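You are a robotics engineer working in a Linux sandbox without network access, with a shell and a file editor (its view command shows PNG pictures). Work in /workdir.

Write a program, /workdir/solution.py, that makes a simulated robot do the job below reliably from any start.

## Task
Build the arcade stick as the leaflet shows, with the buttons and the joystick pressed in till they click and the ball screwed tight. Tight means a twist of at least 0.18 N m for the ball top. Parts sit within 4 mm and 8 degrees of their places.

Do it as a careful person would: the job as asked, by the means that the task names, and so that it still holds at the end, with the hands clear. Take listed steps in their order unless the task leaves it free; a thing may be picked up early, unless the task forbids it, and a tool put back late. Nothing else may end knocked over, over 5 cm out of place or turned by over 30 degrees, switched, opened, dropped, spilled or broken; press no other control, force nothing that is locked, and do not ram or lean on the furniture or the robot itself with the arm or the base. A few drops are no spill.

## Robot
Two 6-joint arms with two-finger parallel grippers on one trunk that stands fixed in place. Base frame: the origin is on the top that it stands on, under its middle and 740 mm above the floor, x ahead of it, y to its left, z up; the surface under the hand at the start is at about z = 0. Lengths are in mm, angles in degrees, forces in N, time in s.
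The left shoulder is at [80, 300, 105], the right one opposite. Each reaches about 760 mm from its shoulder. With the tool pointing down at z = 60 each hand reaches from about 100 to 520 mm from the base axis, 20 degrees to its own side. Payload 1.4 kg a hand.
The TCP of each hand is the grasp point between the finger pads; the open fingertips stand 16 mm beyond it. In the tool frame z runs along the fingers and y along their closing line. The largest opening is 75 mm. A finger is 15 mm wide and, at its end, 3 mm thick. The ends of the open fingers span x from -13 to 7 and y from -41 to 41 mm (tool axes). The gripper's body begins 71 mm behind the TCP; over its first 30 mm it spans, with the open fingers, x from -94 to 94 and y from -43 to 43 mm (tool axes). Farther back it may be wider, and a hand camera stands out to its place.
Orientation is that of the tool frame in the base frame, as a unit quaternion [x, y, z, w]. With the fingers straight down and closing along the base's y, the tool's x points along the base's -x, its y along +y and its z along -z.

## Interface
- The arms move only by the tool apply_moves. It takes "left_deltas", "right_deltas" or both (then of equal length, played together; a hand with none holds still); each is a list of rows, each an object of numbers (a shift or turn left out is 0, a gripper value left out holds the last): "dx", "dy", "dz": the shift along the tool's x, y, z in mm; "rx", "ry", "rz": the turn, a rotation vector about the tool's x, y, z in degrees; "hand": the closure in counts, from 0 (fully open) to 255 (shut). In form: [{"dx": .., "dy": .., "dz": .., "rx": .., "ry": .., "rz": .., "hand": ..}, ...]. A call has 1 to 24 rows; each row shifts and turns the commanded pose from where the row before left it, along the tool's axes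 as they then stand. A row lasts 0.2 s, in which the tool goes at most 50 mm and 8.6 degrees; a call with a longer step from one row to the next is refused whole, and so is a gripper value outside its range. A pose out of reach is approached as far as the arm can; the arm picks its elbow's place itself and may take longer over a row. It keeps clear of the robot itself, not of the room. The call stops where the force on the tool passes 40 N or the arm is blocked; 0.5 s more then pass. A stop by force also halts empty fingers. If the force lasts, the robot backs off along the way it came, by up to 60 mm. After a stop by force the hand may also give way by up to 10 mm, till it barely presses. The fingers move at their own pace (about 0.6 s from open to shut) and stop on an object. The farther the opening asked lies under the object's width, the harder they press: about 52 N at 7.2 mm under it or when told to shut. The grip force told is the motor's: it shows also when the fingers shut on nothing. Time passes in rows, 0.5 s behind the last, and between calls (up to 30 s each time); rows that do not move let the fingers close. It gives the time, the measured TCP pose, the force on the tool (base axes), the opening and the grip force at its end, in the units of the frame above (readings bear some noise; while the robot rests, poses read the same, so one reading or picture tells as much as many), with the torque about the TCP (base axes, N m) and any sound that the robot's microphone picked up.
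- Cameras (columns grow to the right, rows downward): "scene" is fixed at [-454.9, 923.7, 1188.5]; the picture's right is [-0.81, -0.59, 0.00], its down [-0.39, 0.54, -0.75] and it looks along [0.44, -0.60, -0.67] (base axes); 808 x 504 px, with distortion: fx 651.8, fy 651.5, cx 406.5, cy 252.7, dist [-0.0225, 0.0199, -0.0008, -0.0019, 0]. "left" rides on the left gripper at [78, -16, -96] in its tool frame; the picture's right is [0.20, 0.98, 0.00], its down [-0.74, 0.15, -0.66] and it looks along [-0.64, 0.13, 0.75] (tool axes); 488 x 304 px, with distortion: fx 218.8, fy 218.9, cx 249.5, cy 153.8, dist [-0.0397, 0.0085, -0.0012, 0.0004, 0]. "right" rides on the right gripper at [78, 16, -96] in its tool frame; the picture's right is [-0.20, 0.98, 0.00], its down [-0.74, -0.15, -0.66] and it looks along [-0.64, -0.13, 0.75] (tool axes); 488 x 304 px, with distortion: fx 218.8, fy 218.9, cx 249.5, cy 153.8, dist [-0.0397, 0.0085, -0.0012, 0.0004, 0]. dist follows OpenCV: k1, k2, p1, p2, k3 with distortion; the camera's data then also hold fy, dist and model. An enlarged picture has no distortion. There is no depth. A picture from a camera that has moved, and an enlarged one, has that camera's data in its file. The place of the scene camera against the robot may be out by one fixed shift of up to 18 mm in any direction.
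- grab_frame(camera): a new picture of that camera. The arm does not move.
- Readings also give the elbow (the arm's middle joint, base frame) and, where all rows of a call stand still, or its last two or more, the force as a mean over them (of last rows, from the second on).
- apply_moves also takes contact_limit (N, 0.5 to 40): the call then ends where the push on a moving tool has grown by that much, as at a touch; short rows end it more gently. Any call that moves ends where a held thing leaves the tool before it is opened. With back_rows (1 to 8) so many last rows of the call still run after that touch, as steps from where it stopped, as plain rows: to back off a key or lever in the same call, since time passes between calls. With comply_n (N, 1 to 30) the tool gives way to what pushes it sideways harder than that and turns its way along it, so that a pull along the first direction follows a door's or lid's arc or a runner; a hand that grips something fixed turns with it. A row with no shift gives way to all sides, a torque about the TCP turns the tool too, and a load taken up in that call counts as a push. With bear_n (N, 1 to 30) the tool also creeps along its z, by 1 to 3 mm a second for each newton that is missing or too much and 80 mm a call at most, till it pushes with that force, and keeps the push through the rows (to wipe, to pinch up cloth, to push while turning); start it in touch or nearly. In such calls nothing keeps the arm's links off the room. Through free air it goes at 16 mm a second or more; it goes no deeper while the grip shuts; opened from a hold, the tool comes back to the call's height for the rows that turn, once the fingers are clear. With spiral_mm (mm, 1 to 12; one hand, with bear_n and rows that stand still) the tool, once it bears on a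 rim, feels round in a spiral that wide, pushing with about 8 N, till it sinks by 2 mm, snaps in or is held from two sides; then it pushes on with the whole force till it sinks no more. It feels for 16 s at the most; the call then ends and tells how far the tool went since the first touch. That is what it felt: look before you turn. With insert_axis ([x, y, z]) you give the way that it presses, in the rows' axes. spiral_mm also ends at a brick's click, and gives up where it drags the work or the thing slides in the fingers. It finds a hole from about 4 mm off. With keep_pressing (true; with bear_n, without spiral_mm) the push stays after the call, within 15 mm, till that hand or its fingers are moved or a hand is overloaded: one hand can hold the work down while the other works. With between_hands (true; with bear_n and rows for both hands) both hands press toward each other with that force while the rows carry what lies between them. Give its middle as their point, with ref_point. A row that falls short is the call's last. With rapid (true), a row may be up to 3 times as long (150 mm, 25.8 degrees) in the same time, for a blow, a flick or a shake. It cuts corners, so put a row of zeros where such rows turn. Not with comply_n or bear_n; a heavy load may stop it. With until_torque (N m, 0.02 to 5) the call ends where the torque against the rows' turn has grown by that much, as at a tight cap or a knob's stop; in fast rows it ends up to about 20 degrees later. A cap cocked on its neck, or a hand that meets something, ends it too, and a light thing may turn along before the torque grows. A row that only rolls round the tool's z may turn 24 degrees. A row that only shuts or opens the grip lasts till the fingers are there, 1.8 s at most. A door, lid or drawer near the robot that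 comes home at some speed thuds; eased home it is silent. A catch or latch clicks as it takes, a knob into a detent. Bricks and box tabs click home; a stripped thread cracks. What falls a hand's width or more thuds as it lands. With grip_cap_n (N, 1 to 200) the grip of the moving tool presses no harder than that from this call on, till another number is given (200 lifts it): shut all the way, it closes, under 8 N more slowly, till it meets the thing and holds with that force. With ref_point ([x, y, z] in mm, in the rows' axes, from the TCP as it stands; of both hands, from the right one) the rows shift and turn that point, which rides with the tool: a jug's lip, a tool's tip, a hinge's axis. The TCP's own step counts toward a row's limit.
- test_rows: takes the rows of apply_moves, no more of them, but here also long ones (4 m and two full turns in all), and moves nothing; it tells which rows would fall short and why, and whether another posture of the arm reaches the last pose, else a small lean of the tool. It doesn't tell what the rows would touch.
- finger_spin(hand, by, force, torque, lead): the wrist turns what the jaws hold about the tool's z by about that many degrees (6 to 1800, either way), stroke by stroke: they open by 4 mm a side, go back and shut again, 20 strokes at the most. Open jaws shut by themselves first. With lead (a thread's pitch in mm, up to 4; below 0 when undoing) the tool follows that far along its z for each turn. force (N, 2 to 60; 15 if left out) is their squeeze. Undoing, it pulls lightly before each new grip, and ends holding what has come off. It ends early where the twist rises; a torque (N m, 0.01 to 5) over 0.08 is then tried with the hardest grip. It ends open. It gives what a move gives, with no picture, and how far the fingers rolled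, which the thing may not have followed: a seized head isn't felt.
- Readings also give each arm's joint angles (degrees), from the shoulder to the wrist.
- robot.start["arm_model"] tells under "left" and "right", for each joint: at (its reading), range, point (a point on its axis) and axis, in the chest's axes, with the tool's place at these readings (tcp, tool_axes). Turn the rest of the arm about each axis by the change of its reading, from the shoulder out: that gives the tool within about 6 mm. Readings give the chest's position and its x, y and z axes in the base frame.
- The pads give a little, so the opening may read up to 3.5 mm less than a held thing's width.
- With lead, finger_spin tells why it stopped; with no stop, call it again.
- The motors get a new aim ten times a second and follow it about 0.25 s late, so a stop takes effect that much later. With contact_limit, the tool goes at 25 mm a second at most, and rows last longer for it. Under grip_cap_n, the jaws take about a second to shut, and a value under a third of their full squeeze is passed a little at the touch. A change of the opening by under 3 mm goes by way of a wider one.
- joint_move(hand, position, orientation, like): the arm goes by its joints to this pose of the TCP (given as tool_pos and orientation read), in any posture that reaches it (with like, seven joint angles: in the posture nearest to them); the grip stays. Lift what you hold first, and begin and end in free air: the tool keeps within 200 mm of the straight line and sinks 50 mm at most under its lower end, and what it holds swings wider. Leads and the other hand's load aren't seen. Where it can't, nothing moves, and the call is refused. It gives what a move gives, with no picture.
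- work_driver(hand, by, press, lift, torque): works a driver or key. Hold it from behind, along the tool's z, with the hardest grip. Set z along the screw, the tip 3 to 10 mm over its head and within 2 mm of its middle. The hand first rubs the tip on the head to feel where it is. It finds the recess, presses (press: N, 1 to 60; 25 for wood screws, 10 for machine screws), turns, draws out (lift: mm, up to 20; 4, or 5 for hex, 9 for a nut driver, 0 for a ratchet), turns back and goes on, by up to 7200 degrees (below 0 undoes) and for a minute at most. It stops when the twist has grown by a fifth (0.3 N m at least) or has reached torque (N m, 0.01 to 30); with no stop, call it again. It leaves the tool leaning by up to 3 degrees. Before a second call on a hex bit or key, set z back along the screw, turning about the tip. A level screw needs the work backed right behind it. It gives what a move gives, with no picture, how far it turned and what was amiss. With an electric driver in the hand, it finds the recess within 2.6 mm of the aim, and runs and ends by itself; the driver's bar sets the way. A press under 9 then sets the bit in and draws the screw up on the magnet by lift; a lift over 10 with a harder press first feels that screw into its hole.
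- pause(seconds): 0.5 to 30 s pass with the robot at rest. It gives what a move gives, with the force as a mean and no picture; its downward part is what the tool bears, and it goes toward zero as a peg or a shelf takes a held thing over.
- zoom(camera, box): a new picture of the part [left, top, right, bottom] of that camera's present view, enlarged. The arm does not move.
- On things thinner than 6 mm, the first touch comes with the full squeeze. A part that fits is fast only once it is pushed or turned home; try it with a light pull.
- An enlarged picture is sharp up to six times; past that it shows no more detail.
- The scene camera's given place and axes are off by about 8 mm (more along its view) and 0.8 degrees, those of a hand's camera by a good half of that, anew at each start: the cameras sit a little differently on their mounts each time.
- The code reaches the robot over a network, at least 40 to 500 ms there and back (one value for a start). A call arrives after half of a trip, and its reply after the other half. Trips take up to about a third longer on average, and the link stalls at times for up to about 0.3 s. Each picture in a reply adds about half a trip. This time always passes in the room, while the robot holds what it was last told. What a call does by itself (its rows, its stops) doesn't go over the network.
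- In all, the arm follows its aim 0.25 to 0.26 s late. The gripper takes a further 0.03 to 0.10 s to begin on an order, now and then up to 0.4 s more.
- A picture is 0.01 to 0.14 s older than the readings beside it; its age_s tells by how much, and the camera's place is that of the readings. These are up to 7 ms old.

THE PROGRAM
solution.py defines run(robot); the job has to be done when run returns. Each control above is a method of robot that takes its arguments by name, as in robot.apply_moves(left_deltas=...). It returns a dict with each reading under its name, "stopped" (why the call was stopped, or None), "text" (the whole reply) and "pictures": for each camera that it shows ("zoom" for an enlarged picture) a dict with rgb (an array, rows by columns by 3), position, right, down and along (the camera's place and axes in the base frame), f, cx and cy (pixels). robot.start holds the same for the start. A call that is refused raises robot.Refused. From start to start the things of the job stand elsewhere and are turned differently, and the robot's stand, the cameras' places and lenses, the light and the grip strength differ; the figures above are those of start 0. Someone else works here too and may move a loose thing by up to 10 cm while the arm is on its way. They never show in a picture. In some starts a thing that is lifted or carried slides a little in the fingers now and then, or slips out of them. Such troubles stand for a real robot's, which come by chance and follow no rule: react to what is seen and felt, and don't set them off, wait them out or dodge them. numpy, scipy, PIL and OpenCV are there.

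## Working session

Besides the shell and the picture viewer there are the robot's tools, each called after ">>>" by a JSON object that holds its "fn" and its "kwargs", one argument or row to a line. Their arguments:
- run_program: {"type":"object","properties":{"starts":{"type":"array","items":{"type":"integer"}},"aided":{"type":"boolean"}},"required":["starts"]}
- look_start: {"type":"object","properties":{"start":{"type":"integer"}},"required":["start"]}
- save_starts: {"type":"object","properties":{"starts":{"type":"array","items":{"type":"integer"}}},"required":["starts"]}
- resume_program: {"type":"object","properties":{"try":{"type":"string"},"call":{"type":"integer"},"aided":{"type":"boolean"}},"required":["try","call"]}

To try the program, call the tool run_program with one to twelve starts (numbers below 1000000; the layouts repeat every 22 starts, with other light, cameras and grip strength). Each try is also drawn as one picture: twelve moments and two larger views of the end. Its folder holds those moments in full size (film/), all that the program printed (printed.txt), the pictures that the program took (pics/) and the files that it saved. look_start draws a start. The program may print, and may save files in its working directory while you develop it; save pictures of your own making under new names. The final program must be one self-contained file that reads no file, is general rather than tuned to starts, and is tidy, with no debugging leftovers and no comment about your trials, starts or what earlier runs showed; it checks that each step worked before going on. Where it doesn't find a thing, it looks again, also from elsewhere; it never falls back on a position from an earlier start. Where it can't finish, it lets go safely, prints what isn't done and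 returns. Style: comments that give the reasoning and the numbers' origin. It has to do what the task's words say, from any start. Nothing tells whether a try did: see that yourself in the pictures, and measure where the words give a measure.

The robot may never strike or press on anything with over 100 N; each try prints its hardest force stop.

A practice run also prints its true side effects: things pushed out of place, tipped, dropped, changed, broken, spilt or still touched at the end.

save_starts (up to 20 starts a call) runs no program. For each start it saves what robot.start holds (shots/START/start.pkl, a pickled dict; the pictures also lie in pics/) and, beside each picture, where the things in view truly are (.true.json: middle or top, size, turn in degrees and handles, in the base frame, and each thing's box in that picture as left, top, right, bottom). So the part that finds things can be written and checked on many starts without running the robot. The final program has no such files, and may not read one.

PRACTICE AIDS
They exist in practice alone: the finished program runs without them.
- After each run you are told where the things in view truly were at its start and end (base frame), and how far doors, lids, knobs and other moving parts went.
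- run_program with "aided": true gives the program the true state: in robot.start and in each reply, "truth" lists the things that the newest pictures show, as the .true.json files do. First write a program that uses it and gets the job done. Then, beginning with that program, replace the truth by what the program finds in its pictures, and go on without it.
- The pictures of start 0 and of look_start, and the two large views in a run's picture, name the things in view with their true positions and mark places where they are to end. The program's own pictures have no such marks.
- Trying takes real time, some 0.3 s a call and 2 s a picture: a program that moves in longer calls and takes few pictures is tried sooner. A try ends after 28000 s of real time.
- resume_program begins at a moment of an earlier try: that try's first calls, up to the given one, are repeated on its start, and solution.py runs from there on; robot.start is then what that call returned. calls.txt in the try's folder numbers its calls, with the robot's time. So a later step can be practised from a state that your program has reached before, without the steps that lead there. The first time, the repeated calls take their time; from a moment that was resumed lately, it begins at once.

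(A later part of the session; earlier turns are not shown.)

```bash
cd /workdir; cat src/j_job.py
```

```text
# ---------------------------------------------------------------- the job

TIP = np.array([0.0, 0.0, 16.0])    # between the fingertips, in the tool's frame
FIRM, WASHER_GRIP, TURNING_GRIP = 200, 30, 15   # caps on the grip; 200 lifts the cap
# The ball has to bear 0.18 N m.  The joints' friction leaves the twist in doubt by about 0.1.
TIGHT = 0.4
# Where a blocked part is tried next, from the place that the picture gives.
DITHER = np.array([(0, 0, 0), (0, 0, 0), (1.3, 0, 0), (-0.7, 1.2, 0), (-0.7, -1.2, 0)])


class Job(Scout):
    def build(self):
        """Goes through the leaflet's steps; returns the seats that are not done."""
        done = 0
        try:
            self.calibrate()
            for seat in SEATS:
                self.persist(seat)
                done += 1
                checkpoint(self, "seat")  # dev
        except Setback as setback:
            print(f"Giving up: {setback}.")
        self.withdraw()
        return SEATS[done:]

    def persist(self, seat):
        for setbacks in range(8):
            try:
                if setbacks:
                    self.recover(seat, setbacks)
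                if seat not in SEATS[:self.bench.filled]:
                    if not self.load:
                        self.fetch(seat)
                    self.insert(seat)
                return self.fasten(seat)
            except Setback as setback:
                print(f"The {seat.kind.name}: {setback}.")
                self.note("SETBACK")  # dev
        raise Setback(f"the {seat.kind.name} could not be fitted")

    def holds(self, kind):
        """The pads give, so the opening reads up to 3.5 mm less than the part's width."""
        return -5 < self.arm.opening - kind.width < 2

    def let_go(self, rise):
        self.load = None
        self.lift(rise, min(self.arm.opening + 10, FULL_OPENING), 2)

    def recover(self, seat, setbacks):
        """Gets the hand into free air, and what is known back in line with what is there."""
        arm, bench = self.arm, self.bench
        if self.load and not self.holds(self.load.kind):
            bench.lose(self.load.kind, place_of(arm.tool), 110)
            # Lost over its seat, it may have fallen in; the check of the seat will tell.
            bench.filled += int(apart(place_of(arm.tool), carry(bench.case, [seat.place])[0]) < 20)
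            self.load = None
        if self.load:
            self.lift(30)
        else:
            self.let_go(30)
        if not bench.case_known:
            self.find_case_again()
        if self.load and setbacks % 2 == 0:
            self.put_down(seat)

    def withdraw(self):
        """Sets down what is still held and takes both hands away from the work."""
        try:
            if self.load and self.holds(self.load.kind):
                self.put_down(SEATS[self.bench.filled])
            self.let_go(20)
            headings = np.array([0, -20, 20, 40, 60])[:, None] * np.eye(6)[0] * DEGREE
            self.use(self.arms[1])
            options = parked(self.arm) + headings
            room = clearance(self.arm, options, self.bench.solids(self.arm, 0), hand_spheres(FULL_OPENING))
            self.travel(options[room.argmax()])
        except Setback as setback:
            print(f"The hands could not be taken away: {setback}.")

    # ---- taking a part

    def fetch(self, seat):
        """Takes up a part for this seat, by way of a stopover where no single grip will do."""
        bench, kind = self.bench, seat.kind
        if not bench.filled:
            self.search(bench.complete, 8)
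        for _ in range(3):
            if not self.search(lambda: bench.parts(kind), 12):
                bench.lose(kind, place_of(bench.case), 250)
                bench.filled += 1   # it may be in its seat after all; the check of the seat will tell
                raise Setback("it was not found")
            chosen = plan(bench, self.calibrated, seat)
            self.note("---", kind.name, chosen.arm.side, round(chosen.cost, 1), chosen.direct, chosen.part.middle, "pitch", round(180 - tilt_of(chosen.tool) / DEGREE))  # dev
            self.use(chosen.arm)
            self.take(chosen.part, chosen.tool)
            if chosen.direct:
                return
            self.put_down(seat)
        raise Setback("no grip brings it to its seat")

    def take(self, known, tool):
        arm, bench, kind = self.arm, self.bench, known.kind
        middle = known.middle
        self.hover(tool, max(100 - tool[2, 3], 55), kind.width + 18)
        self.survey(known)
        parts = [part for part in bench.parts(kind) if length(part.middle - middle) < 10]
        if not parts:
            raise Setback("it is not where it was")
        part, = parts
        tool = shift(*(part.middle - middle)) @ tool
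        self.note("seen", part.middle - middle, round(part.sharpness, 1))  # dev
        arm.follow(np.vstack([arm.solve(tool)[0], climb(arm, tool, arm.tool[2, 3] - 10)])[::-1], 14.0)
        arm.trim(np.zeros(3), place_of(tool), across=1.5)
        held = inverse(arm.tool) @ part.frame
        arm.fingers(0, 6, grip_cap_n=WASHER_GRIP if kind is WASHER else FIRM)
        self.note("gripped", Arm.difference(tool, arm.tool), arm.opening)  # dev
        if not self.holds(kind):
            raise Setback(f"the fingers closed to {arm.opening} mm")
        bench.loose.remove(part)
        self.load = Load(kind, shift(y=-carry(held, [kind.grip * UP])[0, 1]) @ held)

    def see_load(self, view, off):
        kind, held = self.load
        found = sight_load(view, kind, held, off)
        self.note("held", view, found, view.tool @ held)  # dev
        if not self.holds(kind) or found.support < 0.5:
            raise Setback("it does not show between the fingers")
        self.load = Load(kind, inverse(view.tool) @ found.pose)

    def put_down(self, seat):
        """Stands the load on the table, where it can best be taken again for its seat."""
        arm, bench, kind = self.arm, self.bench, self.load.kind
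        frames, onward, _ = stopovers(bench, self.calibrated, seat)
        frames = frames[:, None] @ upright(0, 0, 0, YAWS)
        costs = taking_costs(bench, arm, kind, frames @ inverse(self.load.held), None) + np.minimum(onward, 50)[:, None]
        if costs.min(initial=np.inf) == np.inf:
            raise Setback("there is no place to set it down")
        frame = frames[np.unravel_index(costs.argmin(), costs.shape)]
        self.hover(frame @ inverse(self.load.held), 70)
        self.see_load(self.look(), 4)
        tool = frame @ inverse(self.load.held)
        # The washer has to fall the last bit, since the fingertips reach below it.
        tool[2, 3] += max(0, 1 - carry(tool, [TIP])[0, 2])
        arm.go(shift(z=10) @ tool)
        arm.go(shift(z=-1) @ tool, 4.0, free=False)
        bench.loose.append(Part(kind, upright(*(arm.tool @ self.load.held)[:2, 3], 0, yaw_of(frame)), SURE))
        self.note("put down", place_of(arm.tool @ self.load.held))  # dev
        self.let_go(40)

    # ---- bringing it into its seat

    def see_case(self, view, off):
        """The case as seen from here, which is what counts for aiming from here."""
        before = self.bench.case
        case = self.bench.sight_case(view, self.cover(view), off)
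        if case is None:
            self.bench.case_known = False
            raise Setback("the case does not show")
        self.note("case", Arm.difference(before, case))  # dev
        if apart(place_of(case), place_of(before)) > 15 or abs(wrap(yaw_of(case) - yaw_of(before))) > 6 * DEGREE:
            raise Setback("the case has been moved")
        return case

    def insert(self, seat):
        arm, bench, kind = self.arm, self.bench, seat.kind
        homes = upright(*seat.place, YAWS)
        costs = seating_costs(bench, arm, seat, bench.case @ homes @ inverse(self.load.held))
        if kind is JOYSTICK:
            costs[np.arange(len(YAWS)) % 6 > 0] = np.inf
        if costs.min() == np.inf:
            raise Setback("as it is held, it cannot be brought to its seat")
        home = homes[costs.argmin()]
        self.hover(bench.case @ home @ inverse(self.load.held), seat.entry + 20)
        view = self.look()
        self.see_load(view, 4)
        case = self.see_case(view, 5)
        self.link.heard = ""

        def offset():
            return untwist(inverse(case @ home) @ arm.tool @ self.load.held)

        for dither in DITHER:
            if length(offset()[:2]) > 4 or length(offset()[3:5]) > 4 * DEGREE or not 2 < offset()[2] - seat.entry < 9:
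                arm.go(case @ home @ shift(z=seat.entry + 5) @ inverse(self.load.held), 8.0)
            view = self.look(place_of(arm.tool @ self.load.held))
            self.see_load(view, 2)
            case = self.see_case(view, 3)
            foot, tool = place_of(self.load.held), case @ home @ inverse(self.load.held)
            self.note("seen", offset())  # dev
            arm.trim(foot, carry(case @ home, [dither + seat.rim * UP])[0], seat.entry + 3.5 - seat.rim, 0.7,
                     np.arctan2(-tool[0, 1], tool[1, 1]) if kind is JOYSTICK else None)
            self.note("trimmed", offset())  # dev
            # Stopped by a rim, the soft arm presses with about half a newton for each mm that is left.
            arm.sink(foot, offset()[2] - max(seat.stop, seat.entry - 12))
            self.note("sunk", offset())  # dev
            if self.catches(case @ home) if kind is BALL else offset()[2] < seat.entry - 4.5:
                break
            if offset()[2] < seat.entry + 2:
                arm.sink(foot, offset()[2] - seat.entry - 5)
        else:
            raise Setback("it does not go in")
        if kind is JOYSTICK:
            arm.go(case @ home @ shift(z=seat.stop) @ inverse(self.load.held), 5.0, free=False)
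        bench.filled += 1
        self.let_go(35 if kind in (JOYSTICK, BALL) else 22)

    # ---- making it fast

    def check_seat(self, seat):
        """Looks from above whether the part is in its seat; returns the seat's pose as seen from there."""
        bench, kind = self.bench, seat.kind
        top = carry(bench.case, [seat.place])[0] + kind.height * UP
        if apart(place_of(self.arm.tool), top) > 25:
            tools = seat_grips(bench, seat)
            costs = np.array([pose_costs(bench, arm, tools, (seat.stop, 40), kind.width + 7) + LEANING_COSTS[:, None]
                              for arm in self.calibrated])
            number, *best = np.unravel_index(costs.argmin(), costs.shape)
            self.use(self.calibrated[number])
            self.hover(tools[tuple(best)], 50, kind.width + 10)
            self.see_case(self.look(), 5)
        view = self.look(top)
        home = self.see_case(view, 5) @ shift(*seat.place)
        spread = [1, 1, 3] + [1 * DEGREE] * 3
        # Until it is made fast, a button stands 2 mm high and the ball 6.
        found = max((fit(view, home @ shift(z=rise), seated_pieces(seat), spread, 3 * view.sharpness(top))
                     for rise in (1, 5)), key=lambda each: each.support)
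        self.note("seated", view, found, home)  # dev
        if found.support > 0.55:
            return home
        bench.filled -= 1
        hanging = fit(view, home @ shift(z=seat.rim), kind.pieces, spread, 3 * view.sharpness(top))
        if hanging.support > 0.6:
            bench.loose.append(Part(kind, hanging.pose, SURE))
        else:
            bench.lose(kind, top, 110)
        raise Setback("it is not in its seat")

    def fasten(self, seat):
        home = self.check_seat(seat)
        if seat is BALL_SEAT:
            self.screw(home)
            self.check_seat(seat)
        elif seat in SNAP_SEATS and "snap" not in self.link.heard:
            self.press_home(seat, home)

    def press_home(self, seat, home):
        """A button is pressed with the shut fingertips, the joystick by its shaft; the catches take 6 to 12 N."""
        arm, is_stick = self.arm, seat is STICK_SEAT
        contact = place_of(home) + (JOYSTICK.grip - JOYSTICK.below + 2 if is_stick else seat.kind.height) * UP
        rotation = arm.tool[:3, :3]
        arm.go(pose(rotation, contact - rotation @ TIP), 6.0, 25 if is_stick else 0, 3, free=False)
        if is_stick:
            arm.fingers(0, 4, grip_cap_n=FIRM)
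        for force in (8, 11, 14, 18):
            if "snap" not in self.link.heard:
                arm.press(TIP, force)
                self.note("pressed", np.r_[carry(arm.tool, [TIP])[0] - contact, 0, 0, 0], force)  # dev
        arm.aim = None
        self.lift(40, 25, 2) if is_stick else self.lift(15)
        if "snap" not in self.link.heard:
            raise Setback("it has not clicked")

    # ---- the ball

    def sweep(self, arm, frame, held):
        """Postures that turn a held part clockwise about its axis, 5 degrees each, and which of them will do."""
        q, found = arm.solve(frame @ upright(0, 0, 0, -np.arange(72) * 5 * DEGREE) @ inverse(held))
        room = clearance(arm, q, self.bench.solids(arm, 0), hand_spheres(BALL.width + 25))
        return q, found & (arm.range_left(q) > 2 * DEGREE) & (q[:, 2] > 28 * DEGREE) & (room > 2)

    def stroke(self, postures):
        """Turns the ball through these postures, or till it resists.  Returns how far the hand has turned."""
        arm = self.arm
        try:
            arm.follow(postures, 38.0, free=False, until_torque=0.12)
        except Setback as stop:
            self.note("stroke", stop)  # dev
            arm.anchor()
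        return np.abs(postures - arm.q).sum(1).argmin()

    def catches(self, home):
        """Whether the ball, set on the stud, takes the thread: it is turned on and then pulled lightly."""
        arm, held = self.arm, self.load.held
        depth = (arm.tool @ held)[2, 3] - home[2, 3]
        q, good = self.sweep(arm, home @ shift(z=min(depth, 5.0) - 1), held)
        reached = self.stroke(q[:max(2, np.append(good, False).argmin())])
        before = arm.tool[2, 3]
        arm.sink(place_of(held), -6)
        risen = arm.tool[2, 3] - before
        self.note("pulled", reached * 5, "rose", risen, arm.force)  # dev
        if risen < 3 and self.holds(BALL):
            arm.aim_at(arm.q + arm.bias)
            return True
        arm.follow(self.sweep(arm, home @ shift(z=BALL_SEAT.entry + 5), held)[0][reached::-1], 38.0)
        return False

    def longest_stroke(self, home):
        best = (-np.inf,)
        for arm in self.calibrated:
            # The wrist's dead sector points at the arm's base; the sweep begins there.
            away = np.arctan2(*(place_of(home) - arm.base)[1::-1])
            frame = upright(*place_of(home), away + np.pi)
            for tool, leaning in zip(grips_on(BALL, frame, np.zeros(1))[:, 0], LEANING_COSTS):
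                q, good = self.sweep(arm, frame, inverse(tool) @ frame)
                numbers = np.flatnonzero(good)
                run = max(np.split(numbers, np.flatnonzero(np.diff(numbers) > 1) + 1), key=len)
                worth = len(run) - 2 * leaning + 5 * (arm is self.arm)
                if len(run) > 10 and worth > best[0]:
                    best = (worth, arm, q[run], carry(inverse(tool), [place_of(frame) + BALL_MIDDLE * UP])[0])
        if len(best) == 1:
            raise Setback("no hand can turn it")
        return best[1:]

    def screw(self, home):
        """Turns the ball down stroke by stroke, about six and a half turns, till it is tight."""
        home = home @ shift(z=2.5)   # halfway down the thread
        arm, q, middle = self.longest_stroke(home)
        if arm is not self.arm:
            self.use(arm)
            self.hover(arm.tool_for(q[len(q) // 2]), 50, BALL.width + 25)
            home = self.see_case(self.look(), 5) @ shift(*BALL_SEAT.place) @ shift(z=2.5)
            arm, q, middle = self.longest_stroke(home)
        self.hover(arm.tool_for(q[0]), 35, BALL.width + 25)
        arm.go(arm.tool_for(q[0]))
        turned = 0
        while turned < 9 * 72:
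            arm.aim_at(arm.aim)
            arm.trim(middle, place_of(home) + BALL_MIDDLE * UP, across=0.9)
            arm.fingers(0, 4, grip_cap_n=TURNING_GRIP)
            if not self.holds(BALL):
                raise Setback("the fingers have missed it")
            reached = self.stroke(q)
            turned += max(reached, 10)
            self.note("stroke", np.r_[carry(arm.tool, [middle])[0] - place_of(home) - BALL_MIDDLE * UP, 0, 0, 0], reached * 5, turned * 5, arm.torque, arm.opening)  # dev
            if (reached < len(q) - 2 or turned > 5 * 72) and self.tighten():
                return self.let_go(40)
            reached = np.abs(q - arm.q).sum(1).argmin()
            arm.follow(q[reached::-1], 38.0, BALL.width + 25, 2)
        raise Setback("it does not get tight")

    def tighten(self):
        """Twists the ball with a firm grip, again and again; tight, it stops giving way."""
        arm, free = self.arm, TIGHT / STIFFNESS[5]
        arm.fingers(0, 3, grip_cap_n=FIRM)
        for _ in range(12):
            before = arm.tool
            arm.wring(TIGHT)
            gave = -yaw_of(arm.tool @ inverse(before))
            self.note("wrung", round(gave / DEGREE, 2), arm.torque, arm.opening)  # dev
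            if gave < 0.15 * free or gave > 0.8 * free:
                break
        arm.aim_at(arm.q + arm.bias)
        return gave < 0.15 * free and self.holds(BALL)


def run(robot):
    undone = Job(robot).build()
    print("Not done: " + ", ".join(seat.kind.name for seat in undone) if undone else "The arcade stick is built.")
```

```bash
cd /workdir; cat src/c_vision.py src/d_models.py
```

```text
# ---------------------------------------------------------------- pictures and edge fitting

def camera_pose(picture):
    axes = np.column_stack([picture["right"], picture["down"], picture["along"]])
    return pose(Rotation.from_matrix(axes).as_matrix(), picture["position"])


def sample(image, pixels):
    pixels = np.asarray(pixels, np.float32)
    grid = pixels.reshape(len(pixels), -1, 2)
    values = cv2.remap(image, grid[..., 0], grid[..., 1], cv2.INTER_LINEAR, borderMode=cv2.BORDER_REPLICATE)
    return values.reshape(pixels.shape[:-1] + image.shape[2:])


class View:
    """A picture of a hand's camera, with the posture that it was taken in."""

    def __init__(self, picture, arm):
        self.arm, self.q, self.way, self.opening = arm, arm.q, arm.way, arm.opening
        image = cv2.GaussianBlur(np.asarray(picture["rgb"], np.float32), (0, 0), 0.7)
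        # The brightest greys (table, paper or case) give the white point and the level.
        least = image[::3, ::3].reshape(-1, 3)
        order = np.argsort(least.min(1))
        white = least[order[int(0.75 * len(order)):int(0.95 * len(order))]].mean(0)
        self.image = image / np.maximum(white, 1)
        self.size = np.array(image.shape[1::-1])
        self.focal = np.array([picture["f"], picture.get("fy", picture["f"])])
        self.centre = np.array([picture["cx"], picture["cy"]])
        self.distortion = np.array(picture.get("dist", np.zeros(5)), float)
        self.locate()

    def locate(self):
        self.tool = self.arm.tool_for(self.q, self.way)
        self.camera = self.tool @ self.arm.mount
        self.eye = place_of(self.camera)

    def depth(self, points):
        return (points - self.eye) @ self.camera[:3, 2]

    def sharpness(self, points):
        """Pixels per mm."""
        return self.focal[0] / length(points - self.eye)

    def pixels(self, points):
        local = (np.asarray(points, float) - self.eye) @ self.camera[:3, :3]
        x, y = np.moveaxis(local[..., :2] / np.maximum(local[..., 2:], 1), -1, 0)
        k1, k2, p1, p2 = self.distortion[:4]
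        r2 = np.minimum(x * x + y * y, 3)   # the lens model holds only within the picture
        gain = 1 + k1 * r2 + k2 * r2 * r2
        cross = 2 * np.clip(x * y, -2, 2)
        bent = [x * gain + p1 * cross + p2 * (r2 + 2 * np.minimum(x * x, 3)),
                y * gain + p2 * cross + p1 * (r2 + 2 * np.minimum(y * y, 3))]
        return np.stack(bent, -1) * self.focal + self.centre

    def on_plane(self, pixels, z):
        flat = (np.reshape(pixels, (-1, 1, 2)) - self.centre) / self.focal
        flat = cv2.undistortPoints(flat, np.eye(3), self.distortion).reshape(-1, 2)
        rays = np.column_stack([flat, np.ones(len(flat))]) @ self.camera[:3, :3].T
        return self.eye + rays * ((z - self.eye[2]) / np.minimum(rays[:, 2:], -1e-3))

    def within(self, pixels, border=3):
        return ((pixels > border) & (pixels < self.size - 1 - border)).all(-1)

    def hull(self, points):
        """The corners of a convex body's outline: their numbers, pixels and the sides' normals."""
        pixels = self.pixels(points)
        numbers = cv2.convexHull(pixels.astype(np.float32), returnPoints=False)[:, 0]
        corners = pixels[numbers]
        sides = np.roll(corners, -1, 0) - corners
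        return numbers, corners, unit(sides[:, ::-1] * [1, -1])

    def cover(self, bodies=(), margin=3):
        """A mask of what the hand, and these convex bodies, hide."""
        mask = np.zeros(self.size[::-1], np.uint8)
        for body in [carry(self.tool, piece.points) for piece in hand_pieces(self.opening)] + list(bodies):
            if (self.depth(body) > 5).all():
                cv2.fillConvexPoly(mask, np.clip(self.hull(body)[1], -9999, 9999).round().astype(np.int32), 1)
        return cv2.dilate(mask, np.ones((2 * margin + 1,) * 2, np.uint8))

    def shows(self, points, mask):
        pixels = self.pixels(points)
        return self.within(pixels) & (self.depth(points) > 20) & (sample(mask, pixels) == 0)


# A convex piece of a model.  `tint` is the direction in RGB in which its inside differs
# from what lies around it: None where it only hides other pieces, EITHER for bare metal
# that may look lighter or darker.  A `solid` piece hides all outlines that run inside
# its own, a flat one only those below it.  `wall` is the depth of a hole's wall.  A patch
# on a side shows only from where it `faces`.
Piece = namedtuple("Piece", "points tint solid wall faces", defaults=(True, 0.0, None))
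DARK = -np.ones(3) / 3
EITHER = np.ones(3) / 3
Fit = namedtuple("Fit", "pose information support count")


def hand_pieces(opening):
    """The fingers and the gripper's body in the tool's frame, as measured from the side."""
    pieces = [Piece(block((-94, 7), (-70, 70), (-70, -90)), None)]
    for side in (-1, 1):
        def cut(z, back, thick):
            inner = side * opening / 2
            front = 6.5 if z > 0 else 7.0
            return [(front, inner, z), (front, inner + side * thick, z), (back, inner, z), (back, inner + side, z)]

        tip, bend, waist = cut(16, -6.1, 2.7), cut(-11.8, -27.4, 7.2), cut(-30, -39.9, 14.8)
        root = cut(-52, -80, 25) + cut(-70, -94, 25)
        pieces += [Piece(np.array(tip + bend), DARK), Piece(np.array(bend + waist), DARK),
                   Piece(np.array(waist + root), None)]
    return pieces


def trace(view, frame, pieces, mask):
    """Points on the visible outlines of a model, with normals, tints and weights."""
    hulls = [view.hull(carry(frame, piece.points)) for piece in pieces]
    eye, found = carry(inverse(frame), [view.eye])[0], []
    for piece, (numbers, corners, normals) in zip(pieces, hulls):
        if piece.tint is None or not view.within(corners, -40).any():
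            continue
        if piece.faces is not None and unit(eye - piece.points[0]) @ piece.faces < 0.3:
            continue
        sides = length(np.roll(corners, -1, 0) - corners)
        along = np.r_[0, np.cumsum(sides)]
        count = int(np.clip(along[-1] / 3, 12, 140))
        marks = (np.arange(count) + 0.5) * along[-1] / count
        side = np.searchsorted(along, marks) - 1
        share = ((marks - along[side]) / sides[side])[:, None]
        points = piece.points[numbers[side]] * (1 - share) + piece.points[np.roll(numbers, -1)[side]] * share
        normals, weights = normals[side], np.ones(count)
        pixels = view.pixels(carry(frame, points))
        if piece.wall:
            # On the far side the wall shows, so the dark begins lower and less sharply.
            far = ((view.pixels(carry(frame, points - piece.wall * UP)) - pixels) * normals).sum(1) < 0
            points[far, 2] -= piece.wall
            weights[far] = 0.25
        keep = view.shows(carry(frame, points), mask)
        for other, (_, other_corners, other_normals) in zip(pieces, hulls):
            above = other.faces is None and other.points[:, 2].min() > piece.points[:, 2].max() + 0.5
            if other is not piece and (other.solid or above):
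                keep &= ((pixels @ other_normals.T) - (other_corners * other_normals).sum(1)).max(1) > 0.7
        found.append(np.column_stack([points, normals, np.tile(piece.tint, (count, 1)), weights,
                                      np.full(count, piece.tint is EITHER)])[keep])
    found = np.vstack(found + [np.zeros((0, 10))])
    return found[:, :3], found[:, 3:5], found[:, 5:8], found[:, 8], found[:, 9] > 0


def find_edges(view, pixels, normals, tints, either, reach):
    """How far along each normal the nearest strong edge lies, and how strong it is."""
    offsets = np.arange(-reach - 1, reach + 1.01, 0.5)
    profiles = np.einsum("nkc,nc->nk", sample(view.image, pixels[:, None] + normals[:, None] * offsets[:, None]), tints)
    slopes = profiles[:, :-2] - profiles[:, 2:]
    slopes[either] = np.abs(slopes[either])
    before, middle, after = slopes[:, :-2], slopes[:, 1:-1], slopes[:, 2:]
    scores = middle * (middle >= before) * (middle >= after) * np.exp(-0.5 * (offsets[2:-2] / reach) ** 2)
    best = np.arange(len(pixels)), scores.argmax(1)
    bow = np.minimum(before[best] - 2 * middle[best] + after[best], -1e-9)
    between = np.clip(0.5 * (before[best] - after[best]) / bow, -0.5, 0.5)
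    return offsets[2:-2][best[1]] + 0.5 * between, np.where(scores[best] > 0, middle[best], 0)


def fit(view, frame, pieces, spread, reach, pivot=None, mask=None):
    """Moves a model from `frame` till its outlines lie on the picture's edges.

    `spread` tells how far it may be off (three shifts, three turns, in the axes of the
    pose `pivot`), `reach` how many pixels to search at first.  The result's support is
    the share of the outline that found an edge.
    """
    pivot = frame if pivot is None else pivot
    mask = view.cover() if mask is None else mask
    local = inverse(pivot) @ frame
    # The seventh unknown is how much blur and gamma thicken all shapes, in pixels.
    prior = np.diag(1 / np.r_[spread, 0.15] ** 2)
    state = np.zeros(7)
    while True:
        frame = pivot @ twist(state) @ local
        points, normals, tints, weights, either = trace(view, frame, pieces, mask)
        if len(points) < 8:
            return Fit(frame, prior[:6, :6], 0.0, 0)
        pixels = view.pixels(carry(frame, points))
        offsets, strength = find_edges(view, pixels, normals, tints, either, reach)
        edges = pixels + normals * offsets[:, None]
        strong = strength > 0.012   # about three times the grain of a picture
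        for _ in range(4):
            nudges = np.vstack([np.zeros(6), np.diag([0.05] * 3 + [2e-4] * 3)])
            moved = view.pixels(carry(pivot @ twist(state[:6] + nudges) @ local, points))
            gaps = ((edges - moved) * normals).sum(-1) - state[6]
            slopes = np.column_stack([(gaps[0] - gaps[1:]).T / nudges.sum(0), np.ones(len(points))])
            # Neighbouring points err together, so each counts as good to half a pixel only.
            trust = weights * strong / (0.25 + (gaps[0] * 2.5 / reach) ** 2)
            information = slopes.T @ (slopes * trust[:, None]) + prior
            state = state + np.linalg.solve(information, slopes.T @ (trust * gaps[0]) - prior @ state)
        if reach <= 2:
            good = strong & (np.abs(gaps[0]) < 0.9)
            return Fit(pivot @ twist(state) @ local, inverse(inverse(information)[:6, :6]),
                       weights[good].sum() / weights.sum(), int(good.sum()))
        reach = max(2.0, reach * 0.6)


# ---------------------------------------------------------------- the parts and the case

# The plastics' colours against white (RGB), and their hues in degrees.
COLOURS = {"red": (0.76, 0.22, 0.19), "orange": (0.95, 0.50, 0.17), "yellow": (0.87, 0.71, 0.14),
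           "green": (0.22, 0.55, 0.29), "blue": (0.21, 0.39, 0.79), "purple": (0.44, 0.27, 0.67)}
HUES = {"red": 3, "orange": 25, "yellow": 47, "green": 132, "blue": 221, "purple": 265}

# Sizes as measured in enlarged pictures of the parts.
CASE_HEIGHT, CASE_HALF = 52.0, np.array([140.0, 88.0])
FLANGE_AT = 22.0        # a button's flange rests on the plate this far above its foot
PLATE_AT = 27.5         # likewise the joystick's mounting plate
PLATE_TOP, SHOULDER_AT, SHAFT_TOP = 29.0, 62.0, 73.0
STAND_HEIGHT = 14.0     # the washer lies on a stand
SLEEVE_HEIGHT = 31.0
BALL_RADIUS, BALL_MIDDLE = 17.5, 14.5


@dataclass(eq=False)
class Kind:
    """A kind of part.

    `pieces` model its outline; `radius` and `height` bound it.  The fingers close on
    `width`, at `grip` above the foot, and their tips reach `below` lower than that.
    `fallen` lists how else it can come to rest: the tilt of its axis and its middle's height.
    """
    name: str
    colour: str
    pieces: list
    radius: float
    height: float
    width: float
    grip: float
    below: float
    fallen: tuple = ()


def chroma(colour):
    """The direction in RGB in which a colour differs from every grey, so shadows don't show."""
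    rgb = np.array(COLOURS[colour])
    return unit(rgb - rgb.mean()) * 0.7


def button(colour, body):
    tint = chroma(colour)
    pieces = [Piece(np.vstack([ring(body - 1.5), drum(body, 1.8, FLANGE_AT)]), tint),
              Piece(np.vstack([drum(body + 1.95, FLANGE_AT, 24.8), ring(body + 1.1, 25.7)]), tint),
              Piece(np.vstack([drum(body - 2.75, 25, 28), ring(body - 3.8, 29.2), ring(5, 29.8)]), tint)]
    # On its side it rests on the foot's rim and on the wider flange, which lifts the top by 5 degrees.
    return Kind(colour + " button", colour, pieces, body + 2, 30.0, 2 * body + 3.9, 23.5, 9.0,
                ((85 * DEGREE, body + 1.3), (np.pi, 15.0)))


def ball_points():
    heights = BALL_RADIUS * np.sin(np.linspace(-np.arcsin(BALL_MIDDLE / BALL_RADIUS), 1.5, 22))
    return np.vstack([ring(np.sqrt(BALL_RADIUS ** 2 - z * z), BALL_MIDDLE + z) for z in heights])


def joystick_pieces():
    """Mounting plate, body, shaft, threaded stud, and the dark switch on each side of the body."""
    pieces = [Piece(block((-27, 27), (-27, 27), (PLATE_AT, PLATE_TOP)), EITHER, False),
              Piece(block((-22.25, 22.25), (-22.25, 22.25), (0, PLATE_AT)), None, False),
              Piece(drum(4.5, PLATE_TOP, SHOULDER_AT), EITHER),
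              Piece(np.vstack([drum(3, SHOULDER_AT, SHAFT_TOP - 1), ring(2, SHAFT_TOP)]), EITHER)]
    for side in turn(np.arange(4)[:, None] * np.pi / 2 * UP):
        pieces.append(Piece(block((22.3,), (-12, 12), (5.5, 17.5)) @ side.T, DARK, False, faces=side[:, 0]))
    return pieces


BUTTONS = {colour: button(colour, 11.8 if colour in ("orange", "purple") else 14.8) for colour in COLOURS}
BUTTON_KINDS = list(BUTTONS.values())
JOYSTICK = Kind("joystick", None, joystick_pieces(), 38.0, SHAFT_TOP, 9.0, 50.0, 12.0)
WASHER = Kind("dust washer", None, [Piece(drum(20, 0, 2), DARK)], 20.0, 2.0, 40.0, 1.0, 6.0)
SLEEVE = Kind("shaft sleeve", "red", [Piece(drum(8, 0, SLEEVE_HEIGHT), chroma("red"))],
              8.0, SLEEVE_HEIGHT, 16.0, 23.0, 9.0, ((np.pi / 2, 8.0),))
BALL = Kind("ball top", "red", [Piece(ball_points(), chroma("red"))],
            BALL_RADIUS, 32.0, 2 * BALL_RADIUS, BALL_MIDDLE, 9.0)
KINDS = BUTTON_KINDS + [JOYSTICK, WASHER, SLEEVE, BALL]

# The leaflet's steps 2 to 8: which part goes where, with its foot in the case's frame.
# On the way there, so far above that place, it meets its hole or the stud (`entry`), the fit
# gets close (`rim`), and the hand has to stop (`stop`).
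Seat = namedtuple("Seat", "kind place entry rim stop")
BUTTON_SEATS = [Seat(BUTTONS[colour], (x, y, -FLANGE_AT), FLANGE_AT, FLANGE_AT, 10.5) for colour, x, y in (
    ("orange", 26, 60), ("purple", 68, 60),
    ("red", -16, -4), ("yellow", 26, 8), ("green", 68, 8), ("blue", 110, -4),
    ("green", -16, -48), ("blue", 26, -36), ("red", 68, -36), ("yellow", 110, -48))]
STICK_SEAT = Seat(JOYSTICK, (-89, -10, -PLATE_AT), PLATE_AT, PLATE_AT, 2.0)


def seat_on_shaft(kind, foot, rim, stop):
    return Seat(kind, (*STICK_SEAT.place[:2], foot - PLATE_AT), SHAFT_TOP - foot, rim - foot, stop - foot)


# The washer and the sleeve slide down by themselves once they are over the shaft's shoulder.
WASHER_SEAT = seat_on_shaft(WASHER, PLATE_TOP, SHOULDER_AT, SHOULDER_AT - 1)
SLEEVE_SEAT = seat_on_shaft(SLEEVE, PLATE_TOP + WASHER.height, SHOULDER_AT, SHOULDER_AT - 1)
BALL_SEAT = seat_on_shaft(BALL, SHOULDER_AT, SHAFT_TOP, SHOULDER_AT + 2)
SNAP_SEATS = BUTTON_SEATS + [STICK_SEAT]
SEATS = SNAP_SEATS + [WASHER_SEAT, SLEEVE_SEAT, BALL_SEAT]


def placed(pieces, frame):
    return [piece._replace(points=carry(frame, piece.points)) for piece in pieces]


def middle_of(kind, frame):
    return place_of(frame) + frame[..., :3, 2] * kind.height / 2


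def resting(kind, middle, yaw=0.0, tilt=0.0):
    return pose(turn(yaw * UP) @ turn([0, tilt, 0]), middle) @ shift(z=-kind.height / 2)


def hole_piece(seat):
    if seat is STICK_SEAT:
        outline = block((-22.55, 22.55), (-22.55, 22.55), (0,))
    else:
        outline = ring(seat.kind.radius - 1.75)
    return Piece(outline + (*seat.place[:2], 0), DARK, False, 3.0)


def label_pieces():
    """The dark strip on the case with its four coloured patches."""
    pieces = [Piece(block((-131, -1), (47, 77.2), (0,)), DARK, False)]
    for x, colour in ((-105.6, "red"), (-78.2, "yellow"), (-50.9, "green"), (-23.6, "blue")):
        corners = block((-9.9, 9.9), (-10.5, 10.5), (0,))
        corners[:, 0] += 0.495 * corners[:, 1]
        pieces.append(Piece(corners + (x, 62.1, 0), unit(np.array(COLOURS[colour])) * 0.6, False))
    return pieces


def seated_pieces(seat):
    """What shows of a part in its seat, in the part's frame."""
    if seat in BUTTON_SEATS:
        return seat.kind.pieces[1:]
    return [piece._replace(solid=piece.solid and seat is not WASHER_SEAT)
            for piece in seat.kind.pieces if piece.faces is None]


def case_pieces(filled):
    """What shows on top of the case when the first `filled` seats hold their parts."""
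    pieces = label_pieces() + [hole_piece(seat) for seat in SNAP_SEATS[filled:]]
    for seat in SEATS[:filled]:
        pieces += placed(seated_pieces(seat), shift(*seat.place))
    return pieces


def case_body(case):
    return carry(case, block((-CASE_HALF[0], CASE_HALF[0]), (-CASE_HALF[1], CASE_HALF[1]), (-CASE_HEIGHT, 0)))
```

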